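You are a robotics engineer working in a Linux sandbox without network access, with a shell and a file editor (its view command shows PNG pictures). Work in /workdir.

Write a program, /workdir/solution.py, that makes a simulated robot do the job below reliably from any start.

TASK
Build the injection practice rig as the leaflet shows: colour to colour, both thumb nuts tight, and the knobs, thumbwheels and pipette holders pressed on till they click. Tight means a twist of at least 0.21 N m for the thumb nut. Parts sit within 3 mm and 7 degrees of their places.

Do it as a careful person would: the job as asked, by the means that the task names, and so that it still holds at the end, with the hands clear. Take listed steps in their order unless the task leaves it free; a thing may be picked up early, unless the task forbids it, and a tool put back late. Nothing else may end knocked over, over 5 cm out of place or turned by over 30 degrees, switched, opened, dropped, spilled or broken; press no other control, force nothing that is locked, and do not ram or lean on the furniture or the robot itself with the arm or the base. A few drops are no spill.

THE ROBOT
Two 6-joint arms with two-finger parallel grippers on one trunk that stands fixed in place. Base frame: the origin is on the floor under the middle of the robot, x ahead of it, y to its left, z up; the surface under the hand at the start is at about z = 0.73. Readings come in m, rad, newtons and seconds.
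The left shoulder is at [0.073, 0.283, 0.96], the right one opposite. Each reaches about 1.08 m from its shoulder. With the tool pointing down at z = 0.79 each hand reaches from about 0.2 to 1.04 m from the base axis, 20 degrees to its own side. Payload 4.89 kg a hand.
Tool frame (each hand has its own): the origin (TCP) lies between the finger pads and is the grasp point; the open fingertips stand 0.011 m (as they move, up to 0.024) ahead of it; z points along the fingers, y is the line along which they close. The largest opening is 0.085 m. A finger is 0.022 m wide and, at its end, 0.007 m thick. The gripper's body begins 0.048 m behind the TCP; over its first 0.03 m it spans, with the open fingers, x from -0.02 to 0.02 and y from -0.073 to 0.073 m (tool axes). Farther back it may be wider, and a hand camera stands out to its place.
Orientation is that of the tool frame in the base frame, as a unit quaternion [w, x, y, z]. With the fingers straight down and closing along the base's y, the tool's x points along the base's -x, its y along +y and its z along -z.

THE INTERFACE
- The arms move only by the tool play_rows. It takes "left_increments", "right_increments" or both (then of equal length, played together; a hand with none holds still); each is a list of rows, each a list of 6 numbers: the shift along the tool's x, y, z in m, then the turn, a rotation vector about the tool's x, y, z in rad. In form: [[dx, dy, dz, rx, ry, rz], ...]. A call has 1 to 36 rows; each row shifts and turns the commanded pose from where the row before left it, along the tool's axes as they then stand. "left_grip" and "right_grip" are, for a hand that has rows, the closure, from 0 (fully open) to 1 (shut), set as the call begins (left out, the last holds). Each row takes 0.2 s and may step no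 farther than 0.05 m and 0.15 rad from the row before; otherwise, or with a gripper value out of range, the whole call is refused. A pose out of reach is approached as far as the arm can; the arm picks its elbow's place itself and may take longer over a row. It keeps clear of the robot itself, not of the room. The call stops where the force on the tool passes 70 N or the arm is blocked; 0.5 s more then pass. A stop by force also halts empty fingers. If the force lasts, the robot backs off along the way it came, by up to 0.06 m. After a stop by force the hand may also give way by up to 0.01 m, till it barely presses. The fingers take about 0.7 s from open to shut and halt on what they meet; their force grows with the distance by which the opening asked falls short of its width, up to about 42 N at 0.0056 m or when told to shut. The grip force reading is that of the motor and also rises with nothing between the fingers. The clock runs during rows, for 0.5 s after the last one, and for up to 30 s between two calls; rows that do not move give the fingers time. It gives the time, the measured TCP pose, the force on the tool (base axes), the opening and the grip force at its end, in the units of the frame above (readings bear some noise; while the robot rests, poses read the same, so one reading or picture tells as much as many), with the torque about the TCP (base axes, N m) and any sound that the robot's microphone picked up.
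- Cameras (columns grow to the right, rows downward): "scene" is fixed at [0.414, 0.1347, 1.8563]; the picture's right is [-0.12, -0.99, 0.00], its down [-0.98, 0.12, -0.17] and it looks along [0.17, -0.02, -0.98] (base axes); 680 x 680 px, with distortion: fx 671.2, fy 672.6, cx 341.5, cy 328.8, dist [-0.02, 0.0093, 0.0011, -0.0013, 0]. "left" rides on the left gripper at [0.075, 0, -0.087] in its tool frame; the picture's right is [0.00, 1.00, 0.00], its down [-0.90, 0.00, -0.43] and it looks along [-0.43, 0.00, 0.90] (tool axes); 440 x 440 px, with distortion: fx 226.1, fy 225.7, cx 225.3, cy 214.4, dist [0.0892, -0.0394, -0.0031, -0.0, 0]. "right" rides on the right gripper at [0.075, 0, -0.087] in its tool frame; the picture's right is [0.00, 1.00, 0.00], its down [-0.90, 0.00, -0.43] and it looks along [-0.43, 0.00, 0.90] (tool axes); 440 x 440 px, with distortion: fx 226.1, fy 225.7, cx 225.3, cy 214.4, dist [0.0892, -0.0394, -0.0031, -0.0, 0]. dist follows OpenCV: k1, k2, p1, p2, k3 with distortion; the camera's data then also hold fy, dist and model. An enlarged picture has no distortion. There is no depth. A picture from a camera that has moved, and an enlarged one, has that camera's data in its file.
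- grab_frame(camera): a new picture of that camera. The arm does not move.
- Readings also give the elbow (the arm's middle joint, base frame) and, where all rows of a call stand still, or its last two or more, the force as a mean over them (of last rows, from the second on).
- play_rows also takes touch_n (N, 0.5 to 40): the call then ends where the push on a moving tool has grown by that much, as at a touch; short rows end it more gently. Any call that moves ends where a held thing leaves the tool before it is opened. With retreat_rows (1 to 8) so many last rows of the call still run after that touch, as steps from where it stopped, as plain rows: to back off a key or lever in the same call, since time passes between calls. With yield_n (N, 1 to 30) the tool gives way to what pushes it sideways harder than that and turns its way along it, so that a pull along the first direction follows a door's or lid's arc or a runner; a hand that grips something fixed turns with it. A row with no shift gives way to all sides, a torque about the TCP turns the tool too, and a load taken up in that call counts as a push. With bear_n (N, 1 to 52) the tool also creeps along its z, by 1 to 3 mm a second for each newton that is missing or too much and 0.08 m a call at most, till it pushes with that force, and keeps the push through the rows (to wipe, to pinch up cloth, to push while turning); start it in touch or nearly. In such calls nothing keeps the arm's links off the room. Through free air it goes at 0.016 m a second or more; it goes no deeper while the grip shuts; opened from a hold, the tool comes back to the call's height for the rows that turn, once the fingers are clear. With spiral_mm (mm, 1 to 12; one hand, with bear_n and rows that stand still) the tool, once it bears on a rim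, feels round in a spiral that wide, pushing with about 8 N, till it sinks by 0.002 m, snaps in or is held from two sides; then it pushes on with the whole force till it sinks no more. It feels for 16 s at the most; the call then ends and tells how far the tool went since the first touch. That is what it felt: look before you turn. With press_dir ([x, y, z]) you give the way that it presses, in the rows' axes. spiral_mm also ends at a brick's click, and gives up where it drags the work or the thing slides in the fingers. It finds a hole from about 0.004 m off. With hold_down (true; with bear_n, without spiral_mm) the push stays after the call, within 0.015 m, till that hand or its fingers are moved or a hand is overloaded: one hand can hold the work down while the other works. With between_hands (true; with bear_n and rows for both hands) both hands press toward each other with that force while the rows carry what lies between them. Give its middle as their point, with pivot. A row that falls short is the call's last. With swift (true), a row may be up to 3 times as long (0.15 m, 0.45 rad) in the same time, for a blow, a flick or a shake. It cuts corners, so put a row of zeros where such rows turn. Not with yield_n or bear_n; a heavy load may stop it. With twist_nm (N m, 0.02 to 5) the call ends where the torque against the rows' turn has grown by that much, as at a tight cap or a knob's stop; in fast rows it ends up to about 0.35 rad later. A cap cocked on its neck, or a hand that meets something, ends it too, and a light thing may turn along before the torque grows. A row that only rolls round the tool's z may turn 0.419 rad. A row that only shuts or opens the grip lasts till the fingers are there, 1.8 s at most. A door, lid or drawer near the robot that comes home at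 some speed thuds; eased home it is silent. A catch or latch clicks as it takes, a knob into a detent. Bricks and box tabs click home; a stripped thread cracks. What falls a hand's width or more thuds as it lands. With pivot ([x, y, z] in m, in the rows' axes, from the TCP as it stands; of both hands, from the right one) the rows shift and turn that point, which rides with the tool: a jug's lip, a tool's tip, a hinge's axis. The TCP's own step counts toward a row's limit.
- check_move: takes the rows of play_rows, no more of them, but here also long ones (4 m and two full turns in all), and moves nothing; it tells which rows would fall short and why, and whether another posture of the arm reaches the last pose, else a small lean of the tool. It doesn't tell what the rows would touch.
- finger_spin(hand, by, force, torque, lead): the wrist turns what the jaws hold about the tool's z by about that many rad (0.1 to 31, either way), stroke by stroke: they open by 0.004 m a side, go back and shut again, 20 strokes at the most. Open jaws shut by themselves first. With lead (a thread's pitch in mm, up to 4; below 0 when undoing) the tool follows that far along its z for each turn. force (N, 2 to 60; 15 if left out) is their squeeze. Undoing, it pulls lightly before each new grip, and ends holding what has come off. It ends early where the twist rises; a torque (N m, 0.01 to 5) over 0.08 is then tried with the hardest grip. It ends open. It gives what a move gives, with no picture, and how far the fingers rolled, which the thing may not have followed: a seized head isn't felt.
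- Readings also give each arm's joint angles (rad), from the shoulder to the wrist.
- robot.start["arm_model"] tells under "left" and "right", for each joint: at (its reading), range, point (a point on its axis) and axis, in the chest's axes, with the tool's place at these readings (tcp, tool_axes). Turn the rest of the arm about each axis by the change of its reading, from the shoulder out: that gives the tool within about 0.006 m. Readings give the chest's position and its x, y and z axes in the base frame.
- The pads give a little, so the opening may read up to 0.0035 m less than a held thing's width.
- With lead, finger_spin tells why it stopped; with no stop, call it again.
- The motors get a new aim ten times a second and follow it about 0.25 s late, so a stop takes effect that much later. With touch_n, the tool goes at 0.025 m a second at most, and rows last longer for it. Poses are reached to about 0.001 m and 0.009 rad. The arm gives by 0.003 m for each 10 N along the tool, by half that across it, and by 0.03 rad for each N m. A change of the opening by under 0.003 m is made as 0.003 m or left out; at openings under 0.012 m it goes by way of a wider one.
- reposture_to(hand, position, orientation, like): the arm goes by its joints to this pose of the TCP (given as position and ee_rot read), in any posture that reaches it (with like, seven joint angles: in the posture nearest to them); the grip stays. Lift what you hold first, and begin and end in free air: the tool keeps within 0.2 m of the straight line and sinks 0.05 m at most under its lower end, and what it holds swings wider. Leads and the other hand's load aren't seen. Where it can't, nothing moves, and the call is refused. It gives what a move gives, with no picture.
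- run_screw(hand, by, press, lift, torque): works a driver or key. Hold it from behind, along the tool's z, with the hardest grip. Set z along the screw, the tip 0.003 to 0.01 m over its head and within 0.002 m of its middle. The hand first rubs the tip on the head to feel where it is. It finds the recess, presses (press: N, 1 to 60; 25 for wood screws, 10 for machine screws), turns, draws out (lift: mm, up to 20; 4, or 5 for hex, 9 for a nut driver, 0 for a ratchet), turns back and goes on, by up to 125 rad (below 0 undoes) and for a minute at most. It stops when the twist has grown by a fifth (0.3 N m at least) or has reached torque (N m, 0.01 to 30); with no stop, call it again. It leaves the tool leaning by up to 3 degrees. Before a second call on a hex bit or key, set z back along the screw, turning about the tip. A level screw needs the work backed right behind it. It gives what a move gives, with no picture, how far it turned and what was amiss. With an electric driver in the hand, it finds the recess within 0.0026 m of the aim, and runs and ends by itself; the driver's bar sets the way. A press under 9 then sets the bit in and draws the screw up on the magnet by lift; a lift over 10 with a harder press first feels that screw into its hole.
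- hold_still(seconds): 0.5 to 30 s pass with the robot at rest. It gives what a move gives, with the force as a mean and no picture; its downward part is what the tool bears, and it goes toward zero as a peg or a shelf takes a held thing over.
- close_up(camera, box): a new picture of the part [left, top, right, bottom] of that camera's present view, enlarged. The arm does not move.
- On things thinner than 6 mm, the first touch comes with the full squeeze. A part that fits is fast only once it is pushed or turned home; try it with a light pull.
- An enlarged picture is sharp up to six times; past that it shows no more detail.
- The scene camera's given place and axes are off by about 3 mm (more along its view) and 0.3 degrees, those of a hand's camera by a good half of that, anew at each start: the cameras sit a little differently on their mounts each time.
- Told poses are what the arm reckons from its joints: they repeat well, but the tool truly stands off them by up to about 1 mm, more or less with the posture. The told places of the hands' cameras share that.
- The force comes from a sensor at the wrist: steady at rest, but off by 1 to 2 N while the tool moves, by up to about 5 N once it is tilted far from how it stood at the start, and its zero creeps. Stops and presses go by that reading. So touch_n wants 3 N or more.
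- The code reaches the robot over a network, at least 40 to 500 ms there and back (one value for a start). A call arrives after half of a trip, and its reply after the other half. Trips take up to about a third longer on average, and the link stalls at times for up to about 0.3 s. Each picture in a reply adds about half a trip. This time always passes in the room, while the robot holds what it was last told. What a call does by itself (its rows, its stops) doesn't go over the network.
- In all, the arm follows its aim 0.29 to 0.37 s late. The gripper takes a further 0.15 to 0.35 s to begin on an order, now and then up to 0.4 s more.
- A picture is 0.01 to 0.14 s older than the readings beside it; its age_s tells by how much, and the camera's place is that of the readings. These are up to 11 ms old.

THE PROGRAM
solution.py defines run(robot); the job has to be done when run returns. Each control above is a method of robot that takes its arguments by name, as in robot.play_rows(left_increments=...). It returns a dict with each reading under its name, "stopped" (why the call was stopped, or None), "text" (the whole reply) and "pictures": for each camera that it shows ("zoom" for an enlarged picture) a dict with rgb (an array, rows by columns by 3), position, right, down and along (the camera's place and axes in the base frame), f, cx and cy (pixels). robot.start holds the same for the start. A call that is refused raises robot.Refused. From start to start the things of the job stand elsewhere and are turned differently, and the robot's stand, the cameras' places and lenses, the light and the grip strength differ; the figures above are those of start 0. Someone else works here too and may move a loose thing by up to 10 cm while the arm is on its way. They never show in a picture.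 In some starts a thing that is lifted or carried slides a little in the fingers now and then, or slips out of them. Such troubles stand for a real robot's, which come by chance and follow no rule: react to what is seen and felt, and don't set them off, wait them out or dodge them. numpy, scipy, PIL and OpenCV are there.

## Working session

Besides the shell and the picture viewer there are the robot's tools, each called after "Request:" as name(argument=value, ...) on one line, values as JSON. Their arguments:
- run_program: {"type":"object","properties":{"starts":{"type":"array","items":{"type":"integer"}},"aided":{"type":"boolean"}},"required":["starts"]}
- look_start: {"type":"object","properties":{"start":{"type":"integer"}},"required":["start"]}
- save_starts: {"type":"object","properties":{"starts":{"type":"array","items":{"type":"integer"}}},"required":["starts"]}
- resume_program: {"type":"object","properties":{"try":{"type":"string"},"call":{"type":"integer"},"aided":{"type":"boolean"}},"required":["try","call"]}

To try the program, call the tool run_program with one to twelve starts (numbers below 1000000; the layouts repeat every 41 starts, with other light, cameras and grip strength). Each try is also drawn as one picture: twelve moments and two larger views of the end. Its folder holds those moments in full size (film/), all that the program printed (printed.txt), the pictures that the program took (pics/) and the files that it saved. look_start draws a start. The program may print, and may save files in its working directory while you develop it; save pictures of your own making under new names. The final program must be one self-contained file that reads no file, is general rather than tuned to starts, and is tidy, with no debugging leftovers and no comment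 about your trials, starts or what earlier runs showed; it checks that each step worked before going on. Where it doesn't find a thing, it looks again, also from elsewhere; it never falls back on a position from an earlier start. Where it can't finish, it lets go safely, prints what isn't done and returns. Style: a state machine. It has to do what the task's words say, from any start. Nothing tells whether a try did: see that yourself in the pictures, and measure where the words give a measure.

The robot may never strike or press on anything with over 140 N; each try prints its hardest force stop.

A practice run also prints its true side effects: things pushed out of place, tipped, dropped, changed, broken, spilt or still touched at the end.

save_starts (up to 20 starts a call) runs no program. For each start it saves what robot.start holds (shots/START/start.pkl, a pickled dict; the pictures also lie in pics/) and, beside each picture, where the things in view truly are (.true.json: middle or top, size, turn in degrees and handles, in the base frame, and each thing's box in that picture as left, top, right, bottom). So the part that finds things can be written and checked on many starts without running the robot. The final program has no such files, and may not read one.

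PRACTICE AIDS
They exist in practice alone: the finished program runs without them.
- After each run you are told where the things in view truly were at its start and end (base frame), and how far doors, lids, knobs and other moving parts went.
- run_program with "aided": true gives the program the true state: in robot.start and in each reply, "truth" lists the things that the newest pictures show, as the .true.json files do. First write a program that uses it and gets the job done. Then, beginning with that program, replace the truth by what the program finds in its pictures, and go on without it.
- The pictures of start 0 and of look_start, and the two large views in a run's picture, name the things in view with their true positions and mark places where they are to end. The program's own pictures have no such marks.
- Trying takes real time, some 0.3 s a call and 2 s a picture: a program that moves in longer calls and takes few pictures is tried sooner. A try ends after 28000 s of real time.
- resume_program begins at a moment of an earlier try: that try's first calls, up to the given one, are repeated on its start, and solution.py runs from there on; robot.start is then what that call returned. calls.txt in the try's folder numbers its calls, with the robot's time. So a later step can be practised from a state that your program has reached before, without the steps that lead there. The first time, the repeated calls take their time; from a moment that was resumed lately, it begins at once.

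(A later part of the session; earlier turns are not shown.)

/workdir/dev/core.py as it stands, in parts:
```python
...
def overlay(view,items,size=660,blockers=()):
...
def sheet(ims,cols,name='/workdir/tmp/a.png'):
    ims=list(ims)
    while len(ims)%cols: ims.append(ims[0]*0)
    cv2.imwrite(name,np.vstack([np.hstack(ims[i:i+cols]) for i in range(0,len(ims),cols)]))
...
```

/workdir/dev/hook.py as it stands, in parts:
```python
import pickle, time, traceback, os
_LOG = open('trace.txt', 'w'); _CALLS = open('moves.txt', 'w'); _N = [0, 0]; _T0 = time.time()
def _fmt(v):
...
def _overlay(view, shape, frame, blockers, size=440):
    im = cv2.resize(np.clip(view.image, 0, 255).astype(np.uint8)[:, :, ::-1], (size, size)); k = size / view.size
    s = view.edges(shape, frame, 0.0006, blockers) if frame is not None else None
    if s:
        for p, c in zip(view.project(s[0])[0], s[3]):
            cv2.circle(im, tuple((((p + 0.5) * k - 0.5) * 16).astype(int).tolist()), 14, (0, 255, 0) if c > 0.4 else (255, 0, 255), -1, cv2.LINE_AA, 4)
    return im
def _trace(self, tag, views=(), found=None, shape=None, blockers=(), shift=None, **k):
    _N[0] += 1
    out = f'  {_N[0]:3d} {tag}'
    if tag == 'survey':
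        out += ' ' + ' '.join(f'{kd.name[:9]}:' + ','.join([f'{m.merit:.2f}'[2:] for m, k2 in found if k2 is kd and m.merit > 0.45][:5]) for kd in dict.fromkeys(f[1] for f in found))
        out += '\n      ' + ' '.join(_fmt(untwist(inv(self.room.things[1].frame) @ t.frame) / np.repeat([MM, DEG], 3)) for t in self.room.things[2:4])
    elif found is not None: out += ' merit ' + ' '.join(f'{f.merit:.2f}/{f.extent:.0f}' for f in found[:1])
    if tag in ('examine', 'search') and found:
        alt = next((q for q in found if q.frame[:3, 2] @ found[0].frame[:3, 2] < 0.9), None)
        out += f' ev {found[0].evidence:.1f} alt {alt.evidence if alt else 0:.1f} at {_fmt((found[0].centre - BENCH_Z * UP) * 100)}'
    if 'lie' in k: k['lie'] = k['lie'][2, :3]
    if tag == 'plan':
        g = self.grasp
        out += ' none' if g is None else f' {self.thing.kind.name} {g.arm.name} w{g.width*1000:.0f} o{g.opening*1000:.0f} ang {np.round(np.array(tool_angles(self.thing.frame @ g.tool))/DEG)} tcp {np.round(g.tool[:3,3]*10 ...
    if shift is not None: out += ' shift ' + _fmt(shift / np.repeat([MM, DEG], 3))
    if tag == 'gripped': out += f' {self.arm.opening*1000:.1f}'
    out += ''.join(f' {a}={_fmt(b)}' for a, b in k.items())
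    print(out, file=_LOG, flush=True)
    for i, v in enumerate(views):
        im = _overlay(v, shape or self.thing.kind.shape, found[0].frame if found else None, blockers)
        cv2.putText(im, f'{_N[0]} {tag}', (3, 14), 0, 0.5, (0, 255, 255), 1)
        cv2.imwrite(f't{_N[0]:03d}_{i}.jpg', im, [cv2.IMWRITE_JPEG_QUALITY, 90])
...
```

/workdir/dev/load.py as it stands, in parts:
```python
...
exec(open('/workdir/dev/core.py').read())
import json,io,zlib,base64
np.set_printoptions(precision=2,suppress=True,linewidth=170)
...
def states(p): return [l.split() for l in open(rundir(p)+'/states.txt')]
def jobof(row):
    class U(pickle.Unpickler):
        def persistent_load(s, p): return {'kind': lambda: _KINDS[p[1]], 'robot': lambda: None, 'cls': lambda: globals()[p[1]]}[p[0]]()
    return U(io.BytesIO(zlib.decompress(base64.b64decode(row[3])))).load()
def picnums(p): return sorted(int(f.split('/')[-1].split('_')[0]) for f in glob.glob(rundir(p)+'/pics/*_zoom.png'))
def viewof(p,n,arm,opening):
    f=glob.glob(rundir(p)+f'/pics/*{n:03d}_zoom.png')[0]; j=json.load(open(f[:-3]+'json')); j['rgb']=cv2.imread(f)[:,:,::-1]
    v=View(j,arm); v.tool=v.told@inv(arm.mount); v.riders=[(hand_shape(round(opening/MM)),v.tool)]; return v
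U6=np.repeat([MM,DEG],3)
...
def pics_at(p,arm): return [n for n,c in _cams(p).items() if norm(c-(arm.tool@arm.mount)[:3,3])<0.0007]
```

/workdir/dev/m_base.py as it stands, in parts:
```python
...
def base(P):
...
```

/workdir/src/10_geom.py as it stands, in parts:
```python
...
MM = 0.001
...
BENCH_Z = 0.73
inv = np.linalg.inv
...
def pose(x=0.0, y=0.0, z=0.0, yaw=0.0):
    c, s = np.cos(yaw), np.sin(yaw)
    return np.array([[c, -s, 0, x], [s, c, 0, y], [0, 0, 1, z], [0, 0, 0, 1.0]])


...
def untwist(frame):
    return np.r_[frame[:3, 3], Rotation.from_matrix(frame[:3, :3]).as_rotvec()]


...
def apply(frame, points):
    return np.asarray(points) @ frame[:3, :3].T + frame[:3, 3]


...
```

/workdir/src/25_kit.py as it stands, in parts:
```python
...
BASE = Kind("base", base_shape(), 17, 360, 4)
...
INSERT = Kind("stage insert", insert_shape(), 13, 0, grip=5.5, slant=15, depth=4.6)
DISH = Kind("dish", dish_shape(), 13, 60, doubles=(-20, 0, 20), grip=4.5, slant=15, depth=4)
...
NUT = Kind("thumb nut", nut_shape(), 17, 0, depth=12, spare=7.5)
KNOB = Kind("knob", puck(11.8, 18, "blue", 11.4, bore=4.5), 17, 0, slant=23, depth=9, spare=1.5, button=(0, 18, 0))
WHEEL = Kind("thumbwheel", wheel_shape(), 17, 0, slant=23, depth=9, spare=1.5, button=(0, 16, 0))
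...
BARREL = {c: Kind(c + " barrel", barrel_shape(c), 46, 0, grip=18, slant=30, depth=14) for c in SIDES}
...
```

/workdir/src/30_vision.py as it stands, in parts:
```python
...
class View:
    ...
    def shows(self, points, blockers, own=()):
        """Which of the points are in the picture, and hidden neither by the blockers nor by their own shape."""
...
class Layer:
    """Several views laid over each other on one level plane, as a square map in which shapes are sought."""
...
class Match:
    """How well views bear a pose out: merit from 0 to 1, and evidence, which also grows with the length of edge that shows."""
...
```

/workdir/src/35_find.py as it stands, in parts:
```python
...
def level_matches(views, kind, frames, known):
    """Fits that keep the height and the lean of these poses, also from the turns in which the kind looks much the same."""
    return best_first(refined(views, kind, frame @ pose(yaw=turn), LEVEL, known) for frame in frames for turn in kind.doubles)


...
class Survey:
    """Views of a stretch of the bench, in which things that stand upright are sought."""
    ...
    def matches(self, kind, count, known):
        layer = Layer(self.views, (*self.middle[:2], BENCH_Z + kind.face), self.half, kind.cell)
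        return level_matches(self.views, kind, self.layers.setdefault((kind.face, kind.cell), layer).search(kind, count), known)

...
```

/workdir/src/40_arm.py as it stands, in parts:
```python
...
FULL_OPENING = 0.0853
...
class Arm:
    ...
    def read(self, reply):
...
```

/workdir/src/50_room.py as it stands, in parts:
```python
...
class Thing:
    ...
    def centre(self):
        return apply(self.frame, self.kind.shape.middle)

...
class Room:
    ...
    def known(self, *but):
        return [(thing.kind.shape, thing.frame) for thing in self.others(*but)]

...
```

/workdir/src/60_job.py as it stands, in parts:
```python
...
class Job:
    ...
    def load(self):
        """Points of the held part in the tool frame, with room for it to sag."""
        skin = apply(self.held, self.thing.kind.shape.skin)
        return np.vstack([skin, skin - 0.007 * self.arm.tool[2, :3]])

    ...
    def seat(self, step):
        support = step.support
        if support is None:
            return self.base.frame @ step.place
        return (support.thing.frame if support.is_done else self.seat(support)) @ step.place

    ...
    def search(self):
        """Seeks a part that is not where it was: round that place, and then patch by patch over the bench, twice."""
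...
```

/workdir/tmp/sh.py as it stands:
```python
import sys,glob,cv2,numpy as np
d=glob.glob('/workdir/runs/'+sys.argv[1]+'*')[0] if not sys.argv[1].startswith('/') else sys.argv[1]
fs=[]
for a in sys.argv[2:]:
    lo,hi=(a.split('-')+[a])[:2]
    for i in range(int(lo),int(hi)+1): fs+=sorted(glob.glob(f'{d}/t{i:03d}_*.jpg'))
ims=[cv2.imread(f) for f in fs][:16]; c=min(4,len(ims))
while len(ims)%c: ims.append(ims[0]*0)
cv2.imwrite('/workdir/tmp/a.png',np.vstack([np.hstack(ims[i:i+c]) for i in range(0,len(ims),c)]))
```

```bash
cd /workdir && grep -A22 "thumb nut on the teal" runs/029_start1/trace.txt | tail -5 | cut -c1-140; grep "thumb nut on" runs/029_start1/trace.txt;  for s in 0 1 2 12; do awk '/^==/{step=$0} (step ~ /nut/ && /lowered/) {print $0} (step ~ /nut/ && /stroke/) {printf "%s %s; ", $3,$4} /tighten/{print ""}' runs/029_start$s/trace.txt | sed 's/turned=//g' | cut -c1-200; done; awk '$1>=236 && $1<=275' runs/029_start1/moves.txt | cut -c1-190 | sed 's/\[[-0-9.]*, [-0-9.]*, [-0-9.]*, [-0-9.]*\]//'
```

```text
   94 examine merit 0.84/203 ev 7.7 alt 2.0 at [63.5 42.3 10.0] lie=[0.00 0.00 1.00]
   95 plan thumb nut left w30 o44 ang [124.   0.] tcp [ 0. -0. 27.]
   96 approach merit 0.90/68
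   97 gripped 29.6 left=0.31
   98 in hand merit 0.75/66 shift [-0.2 0.2 0.5 -0.1 -0.3 -0.0]
== call 185 t=386 cpu=23 real=689 thumb nut on the teal side
== call 339 t=790 cpu=39 real=2935 thumb nut on the red side
  106 lowered shift [-0.3 -0.1 -7.9 0.2 0.1 -0.3] shorts=[0.4]
2.82 z=6.48; 8.63 z=-1.02; 14.44 z=-2.32; 20.25 z=-2.22; 26.06 z=-2.72; 31.85 z=-2.62; 37.65 z=-3.02; 37.99 z=-1.82; 
  122 lowered shift [-0.4 -0.2 -8.2 0.2 -0.1 0.0] shorts=[0.7]
2.80 z=6.02; 8.62 z=-1.78; 12.14 z=-4.38; 
1.60 z=-0.68; 7.40 z=-1.88; 13.22 z=-1.18; 19.02 z=-2.08; 24.84 z=-2.58; 25.20 z=-1.98; 
   82 lowered shift [0.4 0.4 -10.5 -0.6 -0.8 -0.7] shorts=[4.7 3.1 3.0 3.0]
   85 lowered shift [0.0 0.9 -10.4 0.0 -0.8 -0.7] shorts=[4.8 3.0 2.9 2.9]
   92 lowered shift [-0.4 0.5 -9.7 -0.1 -0.7 -0.1] shorts=[5.8 2.3 2.2 2.2]
  100 lowered shift [0.4 0.4 -10.9 0.3 -1.4 0.9] shorts=[3.5 3.5 3.4]
  108 lowered shift [1.0 0.6 -11.8 -0.2 -1.2 0.2] shorts=[4.6 4.3 4.3]
  111 lowered shift [-0.3 -0.1 -11.0 -0.3 -0.3 0.2] shorts=[3.7 3.6 3.5]
  118 lowered shift [0.5 0.6 -9.4 -0.1 -1.8 0.9] shorts=[5.6 2.1 2.0 1.9]
3.02 z=7.07; 8.84 z=-2.73; 14.65 z=-2.53; 20.45 z=-2.93; 26.26 z=-2.13; 32.06 z=-2.53; 37.85 z=-1.83; 
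  133 lowered shift [-0.2 0.5 -4.9 0.6 -0.3 0.1] shorts=[-2.6]
2.98 z=1.57; 8.78 z=-2.13; 14.59 z=-2.23; 20.39 z=-1.93; 26.19 z=-2.63; 31.99 z=-2.03; 37.78 z=-1.93; 38.02 z=-0.83; 
   92 lowered shift [0.8 0.4 -7.5 0.1 -0.3 -0.5] shorts=[2.7 0.0]
2.91 z=5.65; 8.73 z=-1.55; 14.54 z=-3.05; 20.35 z=-2.05; 26.15 z=-2.35; 31.94 z=-3.05; 37.73 z=-2.45; 
  107 lowered shift [-0.2 -0.2 -7.8 0.2 -0.1 0.0] shorts=[0.3]
2.79 z=4.84; 2.69 z=6.24; 8.49 z=-1.26; 14.30 z=-1.46; 20.10 z=-1.36; 25.92 z=-0.76; 31.43 z=-1.96; 
  105 lowered shift [-0.0 0.2 -8.2 -0.1 -0.2 0.1] shorts=[0.7]
2.91 z=5.34; 8.73 z=-2.46; 14.54 z=-1.26; 20.34 z=-2.56; 26.15 z=-2.66; 31.96 z=-1.66; 37.71 z=-1.46; 
  120 lowered shift [0.1 -0.1 -7.7 0.2 -0.1 0.1] shorts=[0.2]
2.98 z=5.15; 8.78 z=-2.75; 14.59 z=-3.95; 20.41 z=-4.35; 26.21 z=-1.85; 32.01 z=-3.95; 37.66 z=-4.15; 
236 left 7 {'left_grip': 0.488862837045721} [0.6344, 0.4237, 0.8977]  [-0.4, -0.3, -0.7] 0.0437 536.1 None
238 left 3 {} [0.6357, 0.4233, 0.862]  [0.2, -1.0, -0.2] 0.0437 537.8 None
239 left 10 {'touch_n': 6} [0.6359, 0.4232, 0.8478]  [-1.2, -0.5, -0.3] 0.0437 540.6 None
240 left 1 {'left_grip': 1.0} [0.6356, 0.423, 0.8478]  [-2.1, -1.5, -0.4] 0.0296 542.8 None
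241 left 16 {} [0.6351, 0.424, 0.8738]  [0.6, 0.1, -0.4] 0.0296 547.0 None
244 left 6 {} [0.6346, 0.4234, 0.8527]  [-0.2, -0.1, -0.7] 0.0296 549.5 None
245 left 8 {'touch_n': 3.5} [0.6346, 0.4236, 0.8478]  [0.5, -0.3, -2.8] 0.0296 551.3 stopped in row 5 (left hand): the force on the tool changed by as much as 
246 left 2 {'bear_n': 8, 'spiral_mm': 2.5} [0.6344, 0.4235, 0.8478]  [0.3, -0.7, 0.2] 0.0296 556.1 stopped in row 2 (left hand): it sank and bears again, or is 
247 left 2 {'bear_n': 8, 'spiral_mm': 2.5} [0.6342, 0.4234, 0.8477]  [1.4, -0.8, -0.1] 0.0296 561.5 stopped in row 2 (left hand): it sank and bears again, or is
248 left 7 {'touch_n': 7} [0.6342, 0.4234, 0.8477]  [-0.3, -0.6, -1.8] 0.0296 562.9 stopped in row 4 (left hand): the force on the tool changed by as much as wa
249 left 1 {'left_grip': 0.5592028135990621} [0.6342, 0.4234, 0.8477]  [0.2, -0.6, -0.7] 0.0376 564.8 None
250 left 5 {} [0.6344, 0.4235, 0.8976]  [-0.3, -0.3, -0.9] 0.0376 566.6 None
252 left 2 {'left_grip': 0.0} [0.6334, 0.4228, 0.8984]  [0.0, -1.1, -0.6] 0.0851 568.8 None
254 left 16 {'left_grip': 0.0} [0.6337, 0.4232, 0.8983]  [0.0, -0.1, -0.4] 0.0851 573.0 None
256 left 30 {'left_grip': 0.0} [0.6335, 0.423, 0.8982]  [-0.4, 0.1, -0.8] 0.0851 580.0 None
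258 left 8 {'left_grip': 0.488862837045721} [0.6338, 0.4235, 0.8983]  [0.1, -0.1, 0.0] 0.0437 587.7 None
260 left 3 {} [0.634, 0.4237, 0.8621]  [0.0, -0.4, -0.6] 0.0437 589.5 None
261 left 10 {'touch_n': 6} [0.6342, 0.4237, 0.8474]  [-0.5, -0.8, -0.6] 0.0437 592.3 None
262 left 1 {'left_grip': 1.0} [0.634, 0.4234, 0.8474]  [-2.2, -1.8, -0.5] 0.0296 593.9 None
263 left 15 {} [0.6346, 0.4235, 0.8728]  [-0.2, -0.2, -1.0] 0.0296 597.9 None
266 left 6 {} [0.6322, 0.4252, 0.8528]  [-0.1, -0.2, -1.0] 0.0296 600.5 None
267 left 8 {'touch_n': 3.5} [0.6323, 0.4257, 0.8487]  [-0.4, -1.1, 0.9] 0.0296 602.0 stopped in row 5 (left hand): the force on the tool changed by as much as w
268 left 2 {'bear_n': 8, 'spiral_mm': 2.5} [0.6315, 0.4255, 0.8484]  [-1.0, 0.7, 0.7] 0.0296 607.0 stopped in row 2 (left hand): it sank and bears again, or is 
269 left 2 {'bear_n': 8, 'spiral_mm': 2.5} [0.6313, 0.4254, 0.8484]  [0.7, -0.1, 0.2] 0.0296 611.6 stopped in row 2 (left hand): it sank and bears again, or is 
270 left 6 {'touch_n': 7} [0.6317, 0.4252, 0.8565]  [0.6, 0.0, -1.3] 0.0296 613.6 None
271 left 6 {} [0.6315, 0.4256, 0.8739]  [0.5, -0.4, -1.0] 0.0296 615.7 None
274 left 6 {} [0.6315, 0.4254, 0.8533]  [-0.6, -0.2, -1.4] 0.0296 618.3 None
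275 left 8 {'touch_n': 3.5} [0.6317, 0.4256, 0.8484]  [-0.4, 0.0, 0.2] 0.0296 619.9 stopped in row 5 (left hand): the force on the tool changed by as much as was
```

```bash
cd /workdir && sed -n '/thumb nut on the teal/,/ 119 /p' runs/029_start1/trace.txt | grep -v -E "plan|approach|gripped" | cut -c1-130; python tmp/sh.py 029_start1 80 86 93 94 98 101; awk '$1>=190 && $1<=235 || $1>=275 && $1<=310' runs/029_start1/moves.txt | grep -E "touch|bear" | cut -c1-175 | sed 's/\[[-0-9.]*, [-0-9.]*, [-0-9.]*, [-0-9.]*\]//; s/stopped in row//; s/(left hand)//'
```

```text
== call 185 t=386 cpu=23 real=689 thumb nut on the teal side
   80 in hand merit 0.79/66 shift [-0.3 0.3 0.2 0.2 -0.6 0.0]
   81 base merit 0.84/271 shift [0.4 1.7 -1.1 0.2 -0.2 0.2]
   82 lowered shift [0.4 0.4 -10.5 -0.6 -0.8 -0.7] shorts=[4.7 3.1 3.0 3.0]
   83 in hand merit 0.79/65 shift [0.0 0.3 0.2 -0.1 -0.5 -0.0]
   84 base merit 0.87/282 shift [-0.1 -0.4 -0.2 0.1 -0.1 0.0]
   85 lowered shift [0.0 0.9 -10.4 0.0 -0.8 -0.7] shorts=[4.8 3.0 2.9 2.9]
   86 set down left=3.80
   90 in hand merit 0.84/67 shift [-0.3 0.5 -0.1 0.3 -0.7 -0.0]
   91 base merit 0.87/281 shift [0.0 -0.4 0.2 0.1 -0.1 0.1]
   92 lowered shift [-0.4 0.5 -9.7 -0.1 -0.7 -0.1] shorts=[5.8 2.3 2.2 2.2]
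   93 verify merit 0.40/67 shift [1.0 -0.2 0.2 -0.5 -0.1 0.1]
   94 examine merit 0.84/203 ev 7.7 alt 2.0 at [63.5 42.3 10.0] lie=[0.00 0.00 1.00]
   98 in hand merit 0.75/66 shift [-0.2 0.2 0.5 -0.1 -0.3 -0.0]
   99 base merit 0.88/281 shift [0.1 -0.2 0.1 0.1 -0.0 0.1]
  100 lowered shift [0.4 0.4 -10.9 0.3 -1.4 0.9] shorts=[3.5 3.5 3.4]
  101 verify merit 0.36/67 shift [0.4 0.2 -0.2 0.9 1.9 0.5]
  102 examine merit 0.79/204 ev 6.9 alt 2.8 at [63.4 42.3 10.0] lie=[-0.00 0.00 1.00]
  106 in hand merit 0.62/66 shift [0.0 -0.0 0.3 -0.7 0.0 0.0]
  107 base merit 0.87/284 shift [-2.0 -0.9 0.1 -0.0 0.1 0.2]
  108 lowered shift [1.0 0.6 -11.8 -0.2 -1.2 0.2] shorts=[4.6 4.3 4.3]
  109 in hand merit 0.62/66 shift [-0.4 0.1 0.5 0.0 0.1 -0.0]
  110 base merit 0.89/280 shift [-0.4 -0.2 0.1 0.1 -0.0 0.2]
  111 lowered shift [-0.3 -0.1 -11.0 -0.3 -0.3 0.2] shorts=[3.7 3.6 3.5]
  112 set down left=4.60
  116 in hand merit 0.82/67 shift [0.2 0.3 -0.0 0.1 -0.4 0.0]
  117 base merit 0.89/281 shift [0.1 -0.2 0.0 0.0 -0.0 0.0]
  118 lowered shift [0.5 0.6 -9.4 -0.1 -1.8 0.9] shorts=[5.6 2.1 2.0 1.9]
  119 stroke turned=3.02 z=7.07 torque=0.01
195 left 8 {'touch_n': 3.5} [0.6368, 0.4232, 0.8488]  [-0.4, -0.3, -0.9] 0.0296 406.6  5 : the force on the tool changed
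196 left 2 {'bear_n': 8, 'spiral_mm': 2.5} [0.6363, 0.4238, 0.8472]  [0.7, -0.4, 0.2] 0.0296 411.7  2 : it sank and bea
197 left 2 {'bear_n': 8, 'spiral_mm': 2.5} [0.6371, 0.4226, 0.8471]  [0.3, 0.0, 0.2] 0.0296 424.8  2 : it sank and bears 
198 left 2 {'bear_n': 8, 'spiral_mm': 2.5} [0.6362, 0.4232, 0.8471]  [1.2, -1.2, 0.3] 0.0296 430.3  2 : it sank and bears a
199 left 7 {'touch_n': 7} [0.6363, 0.4232, 0.8566]  [-0.1, -0.6, -2.0] 0.0296 432.5 None
204 left 8 {'touch_n': 3.5} [0.6361, 0.423, 0.8489]  [-1.3, 0.6, -0.9] 0.0296 438.8  5 : the force on the tool changed 
205 left 2 {'bear_n': 8, 'spiral_mm': 2.5} [0.6354, 0.4236, 0.8471]  [0.8, -1.1, -0.2] 0.0296 443.9  2 : it sank and be
206 left 2 {'bear_n': 8, 'spiral_mm': 2.5} [0.6361, 0.423, 0.847]  [0.0, 0.4, 1.5] 0.0296 457.2  2 : it sank and bears a
207 left 2 {'bear_n': 8, 'spiral_mm': 2.5} [0.6359, 0.4237, 0.847]  [-0.3, -0.6, 0.1] 0.0296 462.6  2 : it sank and bears 
208 left 7 {'touch_n': 7} [0.6358, 0.4242, 0.8564]  [-0.4, -1.0, -0.8] 0.0296 464.8 None
210 left 12 {'touch_n': 4} [0.5898, 0.4872, 0.7577]  [-0.5, -0.7, 0.5] 0.0296 473.3  12 : the force on the tool changed 
216 left 11 {'touch_n': 6} [0.5898, 0.487, 0.7568]  [-0.3, -0.6, -0.5] 0.0445 482.8 None
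222 left 8 {'touch_n': 3.5} [0.6349, 0.4227, 0.8494]  [0.0, -0.7, 0.3] 0.0296 494.0  4 : the force on the tool changed b
223 left 2 {'bear_n': 8, 'spiral_mm': 2.5} [0.6352, 0.4233, 0.8459]  [0.7, -0.7, 0.9] 0.0296 499.9  2 : it sank and bear
224 left 2 {'bear_n': 8, 'spiral_mm': 2.5} [0.6353, 0.4233, 0.8458]  [-0.7, -1.3, 1.1] 0.0296 506.0  2 : it sank and bea
225 left 2 {'bear_n': 8, 'spiral_mm': 2.5} [0.6351, 0.4233, 0.8458]  [0.2, -1.4, 0.2] 0.0296 510.8  2 : it sank and bears a
226 left 7 {'touch_n': 7} [0.635, 0.4232, 0.8461]  [0.3, -0.6, -0.9] 0.0296 512.2  4 : the force on the tool changed by as 
275 left 8 {'touch_n': 3.5} [0.6317, 0.4256, 0.8484]  [-0.4, 0.0, 0.2] 0.0296 619.9  5 : the force on the tool changed by
276 left 2 {'bear_n': 8, 'spiral_mm': 2.5} [0.6315, 0.4255, 0.8483]  [0.5, 0.0, 0.7] 0.0296 625.1  2 : it sank and bears
277 left 2 {'bear_n': 8, 'spiral_mm': 2.5} [0.6316, 0.4255, 0.8482]  [-0.8, 0.5, 0.7] 0.0296 631.3  2 : it sank and bear
278 left 6 {'touch_n': 7} [0.6312, 0.4254, 0.8572]  [-0.8, -0.8, -1.3] 0.0296 633.2 None
280 left 12 {'touch_n': 4} [0.5899, 0.4882, 0.7592]  [0.1, -0.4, 0.6] 0.0296 641.8  11 : the force on the tool changed by 
286 left 10 {'touch_n': 6} [0.5906, 0.4881, 0.7569]  [-0.1, -0.3, 0.1] 0.0445 654.8 None
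292 left 9 {'touch_n': 3.5} [0.6302, 0.4251, 0.8498]  [-0.1, -0.7, 0.0] 0.0296 666.0  5 : the force on the tool changed 
293 left 2 {'bear_n': 8, 'spiral_mm': 2.5} [0.6317, 0.4256, 0.8463]  [0.6, -0.6, 0.9] 0.0296 674.2  2 : it sank and bear
294 left 2 {'bear_n': 8, 'spiral_mm': 2.5} [0.6313, 0.4256, 0.8462]  [0.7, -0.7, 1.4] 0.0296 679.5  2 : it sank and bears
295 left 2 {'bear_n': 8, 'spiral_mm': 2.5} [0.6309, 0.4255, 0.8461]  [0.3, -0.7, 0.9] 0.0296 684.7  2 : it sank and bears 
296 left 8 {'bear_n': 4, 'twist_nm': 0.12} [0.6309, 0.4254, 0.8455]  [-1.2, 0.5, 2.3] 0.0296 687.8 None
300 left 15 {'bear_n': 4, 'twist_nm': 0.12} [0.6313, 0.4255, 0.8357]  [-2.4, -3.4, 2.0] 0.0293 699.6 None
304 left 15 {'bear_n': 4, 'twist_nm': 0.12} [0.6318, 0.4258, 0.8359]  [-2.7, -3.4, 5.1] 0.0296 712.4 None
308 left 15 {'bear_n': 4, 'twist_nm': 0.12} [0.6315, 0.4257, 0.8355]  [0.2, -4.8, 2.2] 0.0296 724.1 None
```

View /workdir/tmp/a.png

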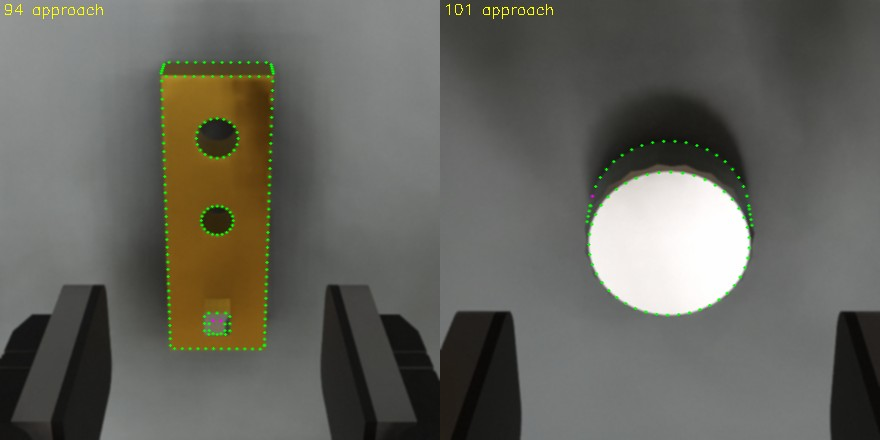

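```bash
cd /workdir && cat tmp/sh.py; sed -i "s|^def rundir(p): .*|def rundir(p): return '/workdir/runs/'+p if os.path.isdir('/workdir/runs/'+p) else sorted(glob.glob('/workdir/runs/'+p+'*'))[0]|; s/^import json,io/import os,json,io/" dev/load.py
cat > tmp/q.py <<'E'
exec(open('/workdir/dev/load.py').read())
for p in ['029_start0','029_start1','029_start2','029_start12','022_start3']:
    out=[]
    for r in states(p):
        if r[1]=='insert':
            j=jobof(r); s=j.seat(j.step); nom=(inv(j.base.frame)@s)[2,3]+BENCH_Z
            out.append(f'{j.arm.name[0]}{(s[2,3]-nom)*1000:.1f}')
    print(p,' '.join(out)); print([ (a.name,untwist(a.correction)/U6) for a in j.arms])
E
python tmp/q.py; for s in 0 1 2 12; do grep lowered runs/029_start$s/trace.txt | sed 's/.*shorts=//' | tr '\n' ' '; echo; done
```

```text
import sys,glob,cv2,numpy as np
d=glob.glob('/workdir/runs/'+sys.argv[1]+'*')[0] if not sys.argv[1].startswith('/') else sys.argv[1]
fs=[]
for a in sys.argv[2:]:
    lo,hi=(a.split('-')+[a])[:2]
    for i in range(int(lo),int(hi)+1): fs+=sorted(glob.glob(f'{d}/t{i:03d}_*.jpg'))
ims=[cv2.imread(f) for f in fs][:16]; c=min(4,len(ims))
while len(ims)%c: ims.append(ims[0]*0)
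cv2.imwrite('/workdir/tmp/a.png',np.vstack([np.hstack(ims[i:i+c]) for i in range(0,len(ims),c)]))
029_start0 l0.2 r0.7 l-0.0 l0.3 l0.2 l0.8 l0.4 l0.2 l0.3 l0.3 l0.1 l0.1 l0.7 l0.6 l-0.2 l0.1 l0.8 l1.0 l0.9 l1.0
[('left', array([-1.32,  0.39,  0.24,  0.07, -0.07, -0.01])), ('right', array([ 1.78,  0.9 ,  1.23, -0.13,  0.12,  0.03]))]
029_start1 l0.8 l0.7 l0.1 l0.8 l0.3 l0.6 l0.1 l0.9 l0.3 l0.5 l-1.5 l-1.8 l-1.7 l-1.7 l-1.4 l-1.3 l-1.3 l2.0 l0.9 l1.5 l0.3 l0.8 l0.2 l0.4 l0.9 l1.1
[('left', array([-2.34, -1.14,  0.48, -0.04, -0.04,  0.04])), ('right', array([ 0.81,  0.14,  1.27,  0.17, -0.07, -0.08]))]
029_start2 l0.7 l0.7 l0.3 l0.1 l0.7 l0.2 l0.1 l0.1 l0.5 l0.5 l0.7 l0.3 l0.6 l0.7 l0.7 l0.3 l0.7 l0.4 l1.0 r0.9
[('right', array([ 0.54, -0.27,  0.71, -0.03,  0.08,  0.02])), ('left', array([-0.73, -0.66, -3.12,  0.  , -0.05, -0.  ]))]
029_start12 l0.6 r0.8 l0.7 l0.1 l1.3 l0.9 r-0.2 l0.2 l0.3 l0.6 l0.8 l0.9 l0.5 l1.5 r0.9 l0.3 r0.0 r0.9 r0.7 l1.2 r1.2
[('right', array([ 2.49, -0.5 ,  0.82, -0.04,  0.22,  0.04])), ('left', array([-0.1 , -0.03, -0.49,  0.13, -0.09, -0.04]))]
022_start3 l0.7 r0.6 l0.9 l0.6 l0.3 l0.2 l-1.3 l0.0 l0.1 l0.3 l0.2 l0.5 l0.3 l0.3 l0.4 l0.4 l0.4 l0.5 l0.3 l0.2 l0.4 l0.4 l0.4 l0.3
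[('left', array([-0.15, -1.23, -4.22, -0.  ,  0.08,  0.05])), ('right', array([-0.37,  0.5 , -0.92, -0.1 ,  0.01, -0.03]))]
[0.4] [-0.2] [-2.7] [18.4 0.7] [52.2 -0.1] [29.3 -0.6] [29.9 0.3] [1.0] [1.0] [0.4] [0.7] [-0.1] [-0.2] [1.5] [0.5] [-0.1] [0.7] [-0.5] [-1.6] 
[-0.2] [-0.3] [-3.3] [69.0 -5.8] [52.7 0.7] [0.1] [30.8 0.7] [0.3] [13.1 1.1] [12.7 1.0] [4.7 3.1 3.0 3.0] [4.8 3.0 2.9 2.9] [5.8 2.3 2.2 2.2] [3.5 3.5 3.4] [4.6 4.3 4.3] [3.7 3.6 3.5] [5.6 2.1 2.0 1.9] [-2.6] [-0.4] [2.0 -1.2] [1.3] [-0.0] [0.4] [0.3] [-0.1] [-0.6] 
[0.5] [-0.4] [59.6 -3.8] [69.8 -4.2] [0.4] [1.1] [0.4] [0.6] [12.9 0.8] [12.6 0.8] [2.7 0.0] [0.3] [0.4] [-0.5] [3.0 1.7] [1.0] [-0.1] [-0.1] [-0.5] [-0.6] 
[4.8 0.1] [-0.3] [59.0 -7.2] [59.5 -5.3] [22.5 2.9 2.9 2.8] [51.7 -0.2] [0.9] [0.5] [1.0] [12.7 0.8] [12.4 0.6] [0.7] [0.2] [-0.0] [-0.2] [0.9] [1.8] [-0.4] [0.0] [0.4] [-0.9] 
```

```bash
cd /workdir && sed -i "s|^d=.*|d=sorted(glob.glob('/workdir/runs/'+sys.argv[1]+'*'))[0]|" tmp/sh.py; cat dev/core.py | head -40
cat > tmp/q.py <<'E'
exec(open('/workdir/dev/load.py').read())
p='029_start1'
rows=states(p)
i=[k for k,r in enumerate(rows) if r[1]=='align' and 'nut' in r[2]][0]
j=jobof(rows[i]); j2=jobof(rows[i+1]); ns=pics_at(p,j.arm); print(ns)
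v=viewof(p,ns[0],j.arm,j.arm.opening)
print(v.size)
for f in (j.base.frame,j2.base.frame): print(untwist(f)/U6, Match([v],BASE.shape,f,j.room.known(j.base)).merit)
exec(open('/workdir/dev/hook.py').read().split('def _trace')[0].replace("open('trace.txt', 'w')","None").replace("open('moves.txt', 'w')","None"))
cv2.imwrite('/workdir/tmp/a.png',np.hstack([_overlay(v,BASE.shape,f,j.room.known(j.base),900) for f in (j.base.frame,j2.base.frame)]))
E
python tmp/q.py
```

```text
import sys,pickle,glob,time
for _f in sorted(glob.glob('/workdir/src/*.py')):
    if _f.split('/')[-1][:2] <= globals().get('UPTO','45'): exec(compile(open(_f).read(),_f,'exec'))
def overlay(view,items,size=660,blockers=()):
    im=cv2.resize(np.clip(view.image,0,255).astype(np.uint8)[:,:,::-1],(size,size),interpolation=cv2.INTER_CUBIC); k=size/view.size
    for shape,frame in items:
        s=view.edges(shape,frame,0.0006,blockers)
        if s:
            for p,c in zip(view.project(s[0])[0],s[3]):
                q=(p+0.5)*k-0.5
                cv2.circle(im,tuple((q*16).astype(int).tolist()),16,(0,255,0) if c>0.4 else (255,0,255),-1,cv2.LINE_AA,4)
    return im
def sheet(ims,cols,name='/workdir/tmp/a.png'):
    ims=list(ims)
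    while len(ims)%cols: ims.append(ims[0]*0)
    cv2.imwrite(name,np.vstack([np.hstack(ims[i:i+cols]) for i in range(0,len(ims),cols)]))
def undist(p):
    K=np.array([[p['f'],0,p['cx']],[0,p['fy'],p['cy']],[0,0,1]]); K2=K.copy();K2[1,1]=K[0,0]
    q=dict(p); q['rgb']=cv2.undistort(p['rgb'],K,np.array(p['dist'],float),None,K2); return q
def toolof(s,h):
    w,x,y,z=s[h+'_ee_rot']; T=pose(*s[h+'_position']); T[:3,:3]=Rotation.from_quat([x,y,z,w]).as_matrix(); return T
def truth_of(n):
    import json
    out={}
    for f in glob.glob(f'/workdir/shots/{n}/pics/*.true.json'):
        j=json.load(open(f)); j=j if isinstance(j,list) else j.get('things',j)
        for t in j: out[(t['name'],tuple(t['centre']))]=t
    return sorted(out.values(),key=lambda t:t['name']!='injection rig base')
[227, 228]
440
[619.75 280.64 730.35  -0.21   0.02 -84.17] 0.4667787890560272
[621.49 280.39 729.23  -0.19  -0.31 -83.93] 0.8389618743870085
```

View /workdir/tmp/a.png

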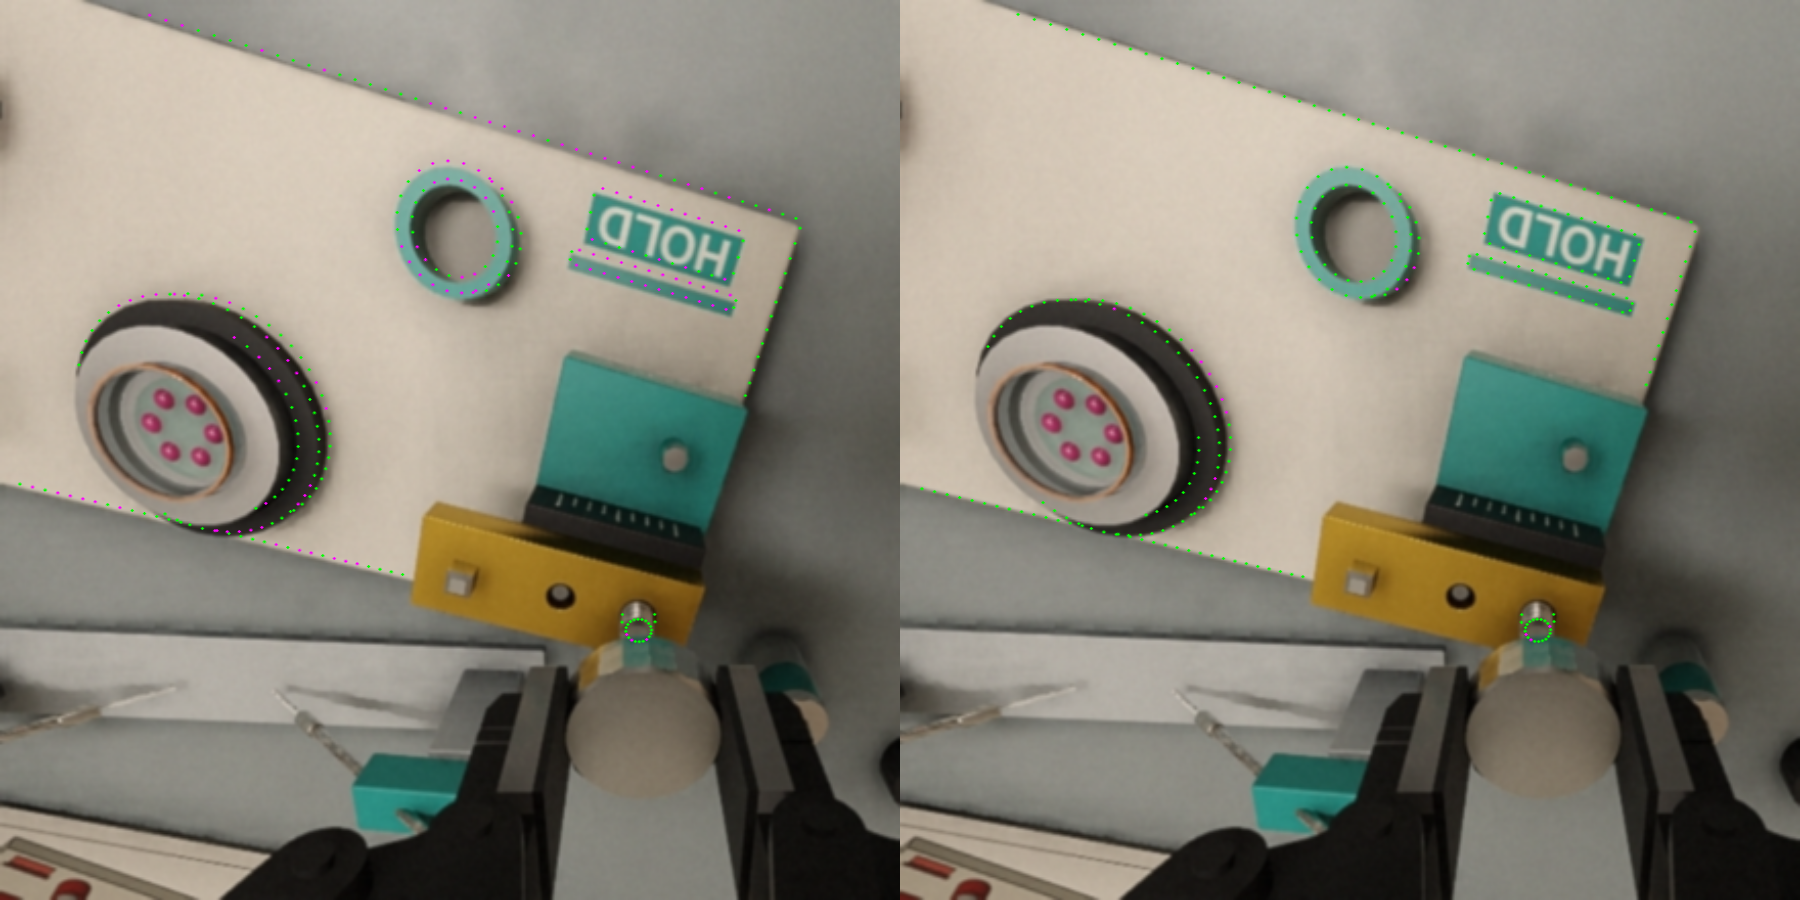

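```bash
cd /workdir && cat > dev/t_survey.py <<'E'
exec(open('/workdir/dev/load.py').read())
def survey_views(p):
    rows=states(p); r=next(r for r in rows if r[1]=='next_step'); j=jobof(r)
    ns=picnums(p)[3:25]; arms={a.name:a for a in j.arms}
    order=['right']*8+['left']*8+['left']*3+['right']*3
    return j,[viewof(p,n,arms[a],FULL_OPENING) for n,a in zip(ns,order)]
if __name__=='__main__':
  for p in sys.argv[1:]:
    j,views=survey_views(p); room=j.room
    b=Survey(views,apply(room.bench,[0.36,0.36,0]),0.46); known=[(t.kind.shape,t.frame) for t in room.things[:4]]
    for kind in (DISH,*BARREL.values(),NUT):
        ms=b.matches(kind,6,known)
        print(p,kind.name,[(round(m.merit,2),round(m.extent),(m.centre[:2]*100).round(1).tolist()) for m in sorted(ms,key=lambda m:-m.merit)[:4]])
E
python dev/t_survey.py 029_start0 2>&1 | sed 's/np.float64//g'; cat > tmp/q.py <<'E'
__name__='x'
exec(open('/workdir/dev/t_survey.py').read())
j,views=survey_views('029_start0')
ims=[]
for kind,xy in ((DISH,(0.886,-0.147)),(BARREL['red'],(0.754,-0.034))):
    known=[(t.kind.shape,t.frame) for t in j.room.things[:4]]
    m=level_matches(views,kind,[pose(*xy,BENCH_Z)],known)[0]; print(m.merit,m.extent,m.centre, apply(inv(j.room.bench),m.centre))
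    for v in views:
        if v.shows(m.centre[None],[]).all(): ims.append(overlay(v,[(kind.shape,m.frame)],440,known))
sheet(ims,4)
E
python tmp/q.py
```

```text
029_start0 dish [((0.42), 277, [88.3, -14.5]), ((0.28), 277, [88.3, -14.5]), ((0.21), 277, [88.2, -14.5]), ((0.15), 1113, [55.3, -3.3])]
029_start0 teal barrel [((0.86), 322, [56.0, 44.2]), ((0.23), 316, [75.3, -3.4]), ((0.15), 213, [88.5, 1.1]), ((0.15), 34, [78.7, 27.5])]
029_start0 red barrel [((0.78), 316, [75.3, -3.4]), ((0.26), 322, [56.0, 44.2]), ((0.15), 213, [88.5, 1.1]), ((0.15), 34, [78.7, 27.5])]
029_start0 thumb nut [((0.78), 213, [76.8, -13.0]), ((0.73), 136, [90.3, 43.7]), ((0.6), 206, [76.1, 38.2]), ((0.56), 534, [55.1, -3.2])]
0.8373940029227765 277.66690243987364 [ 0.89 -0.15  0.74] [0.58 0.06 0.01]
0.778185538945817 315.8886239100475 [ 0.75 -0.03  0.75] [0.44 0.17 0.02]
```

View /workdir/tmp/a.png

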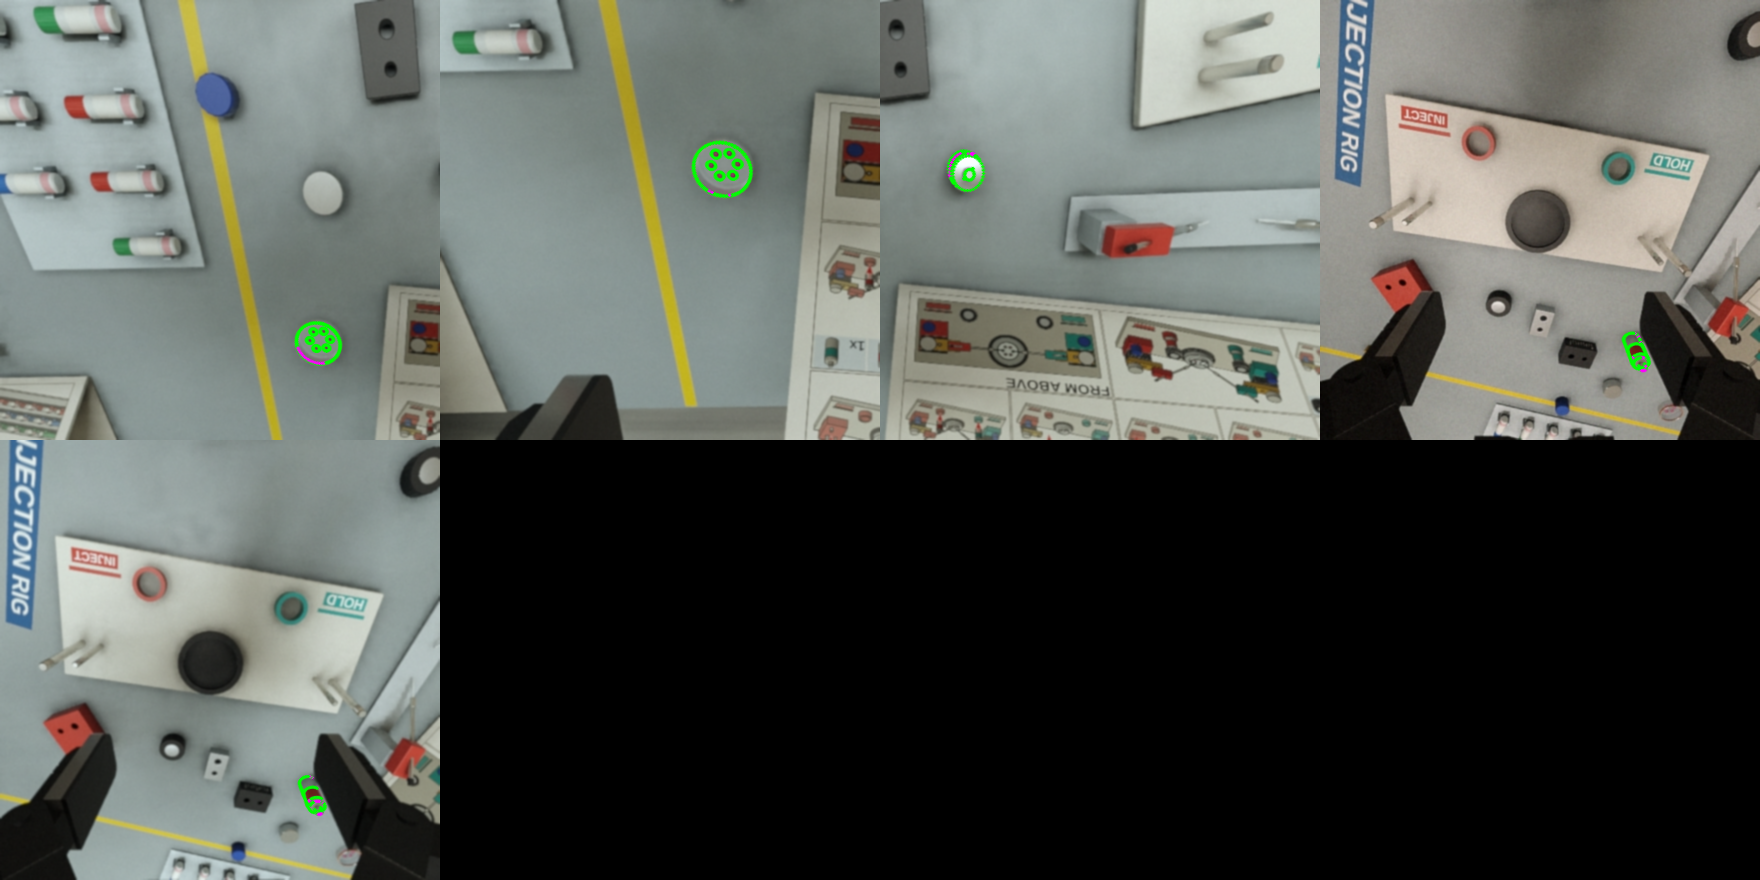

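```bash
cd /workdir && cat dev/ed.py; ls -d runs/*/states.txt | sed 's/runs.//; s/.states.txt//' | tr '\n' ' '
cat > tmp/q.py <<'E'
__name__='x'
exec(open('/workdir/dev/t_survey.py').read())
for p in sys.argv[1:]:
  try:
    j,views=survey_views(p); room=j.room
  except Exception as e: print(p,'skip',repr(e)[:50]); continue
  b=Survey(views,apply(room.bench,[0.36,0.36,0]),0.46); known=[(t.kind.shape,t.frame) for t in room.things[:4]]
  out=[]
  for kind,face in ((DISH,13),(DISH,3),(BARREL['red'],46),(BARREL['red'],40),(BARREL['teal'],46),(BARREL['teal'],40),(NUT,17),(KNOB,17),(WHEEL,17),(INSERT,13)):
    kind.face=face*MM
    fr=Layer(views,(*b.middle[:2],BENCH_Z+kind.face),b.half,kind.cell).search(kind,10)
    ms=[level_matches(views,kind,[f],known)[0] for f in fr]
    o=np.argsort([-m.merit for m in ms])[:2 if kind in (NUT,KNOB,WHEEL) else 1]
    out.append(kind.name[:4]+str(face)+':'+','.join(f'{i}/{ms[i].merit*100:.0f}' for i in o))
  print(p,' '.join(out),flush=True)
E
(python tmp/q.py 029_start0 029_start1 029_start2 029_start12 016_start3 > tmp/o1 2>&1 &  python tmp/q.py 017_start11 017_start5 017_start7 017_start9 > tmp/o2 2>&1; wait); cat tmp/o1 tmp/o2
```

```text
def sub(f,a,b):
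    f='/workdir/'+f; s=open(f).read(); assert a in s,(f,a); open(f,'w').write(s.replace(a,b))
def between(f,a,b,new):
    f='/workdir/'+f; s=open(f).read(); i=s.index(a); j=s.index(b,i+1) if b else len(s); open(f,'w').write(s[:i]+new+s[j:])
014_start1 014_start4 018_start3 019_start3 022_start3 023_start3 024_start3 025_start3 026_start3 027_start3 028_start3 029_start0 029_start1 029_start12 029_start2 029_start0 dish13:0/42 dish3:0/84 red 46:5/78 red 40:3/43 teal46:0/86 teal40:6/86 thum17:2/78,0/73 knob17:0/91,1/90 thum17:0/93,2/92 stag13:0/85
029_start1 dish13:0/89 dish3:0/89 red 46:0/74 red 40:2/74 teal46:4/77 teal40:8/44 thum17:2/82,1/80 knob17:0/93,1/88 thum17:0/87,1/86 stag13:0/86
029_start2 dish13:0/87 dish3:0/87 red 46:3/74 red 40:8/74 teal46:0/87 teal40:0/87 thum17:1/81,0/80 knob17:1/91,0/89 thum17:0/93,1/77 stag13:0/93
029_start12 dish13:1/88 dish3:0/88 red 46:2/81 red 40:5/49 teal46:0/79 teal40:3/79 thum17:1/72,0/67 knob17:0/90,1/88 thum17:1/94,0/87 stag13:0/86
016_start3 skip FileNotFoundError(2, 'No such file or directory')
017_start11 skip FileNotFoundError(2, 'No such file or directory')
017_start5 skip FileNotFoundError(2, 'No such file or directory')
017_start7 skip FileNotFoundError(2, 'No such file or directory')
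017_start9 skip FileNotFoundError(2, 'No such file or directory')
```

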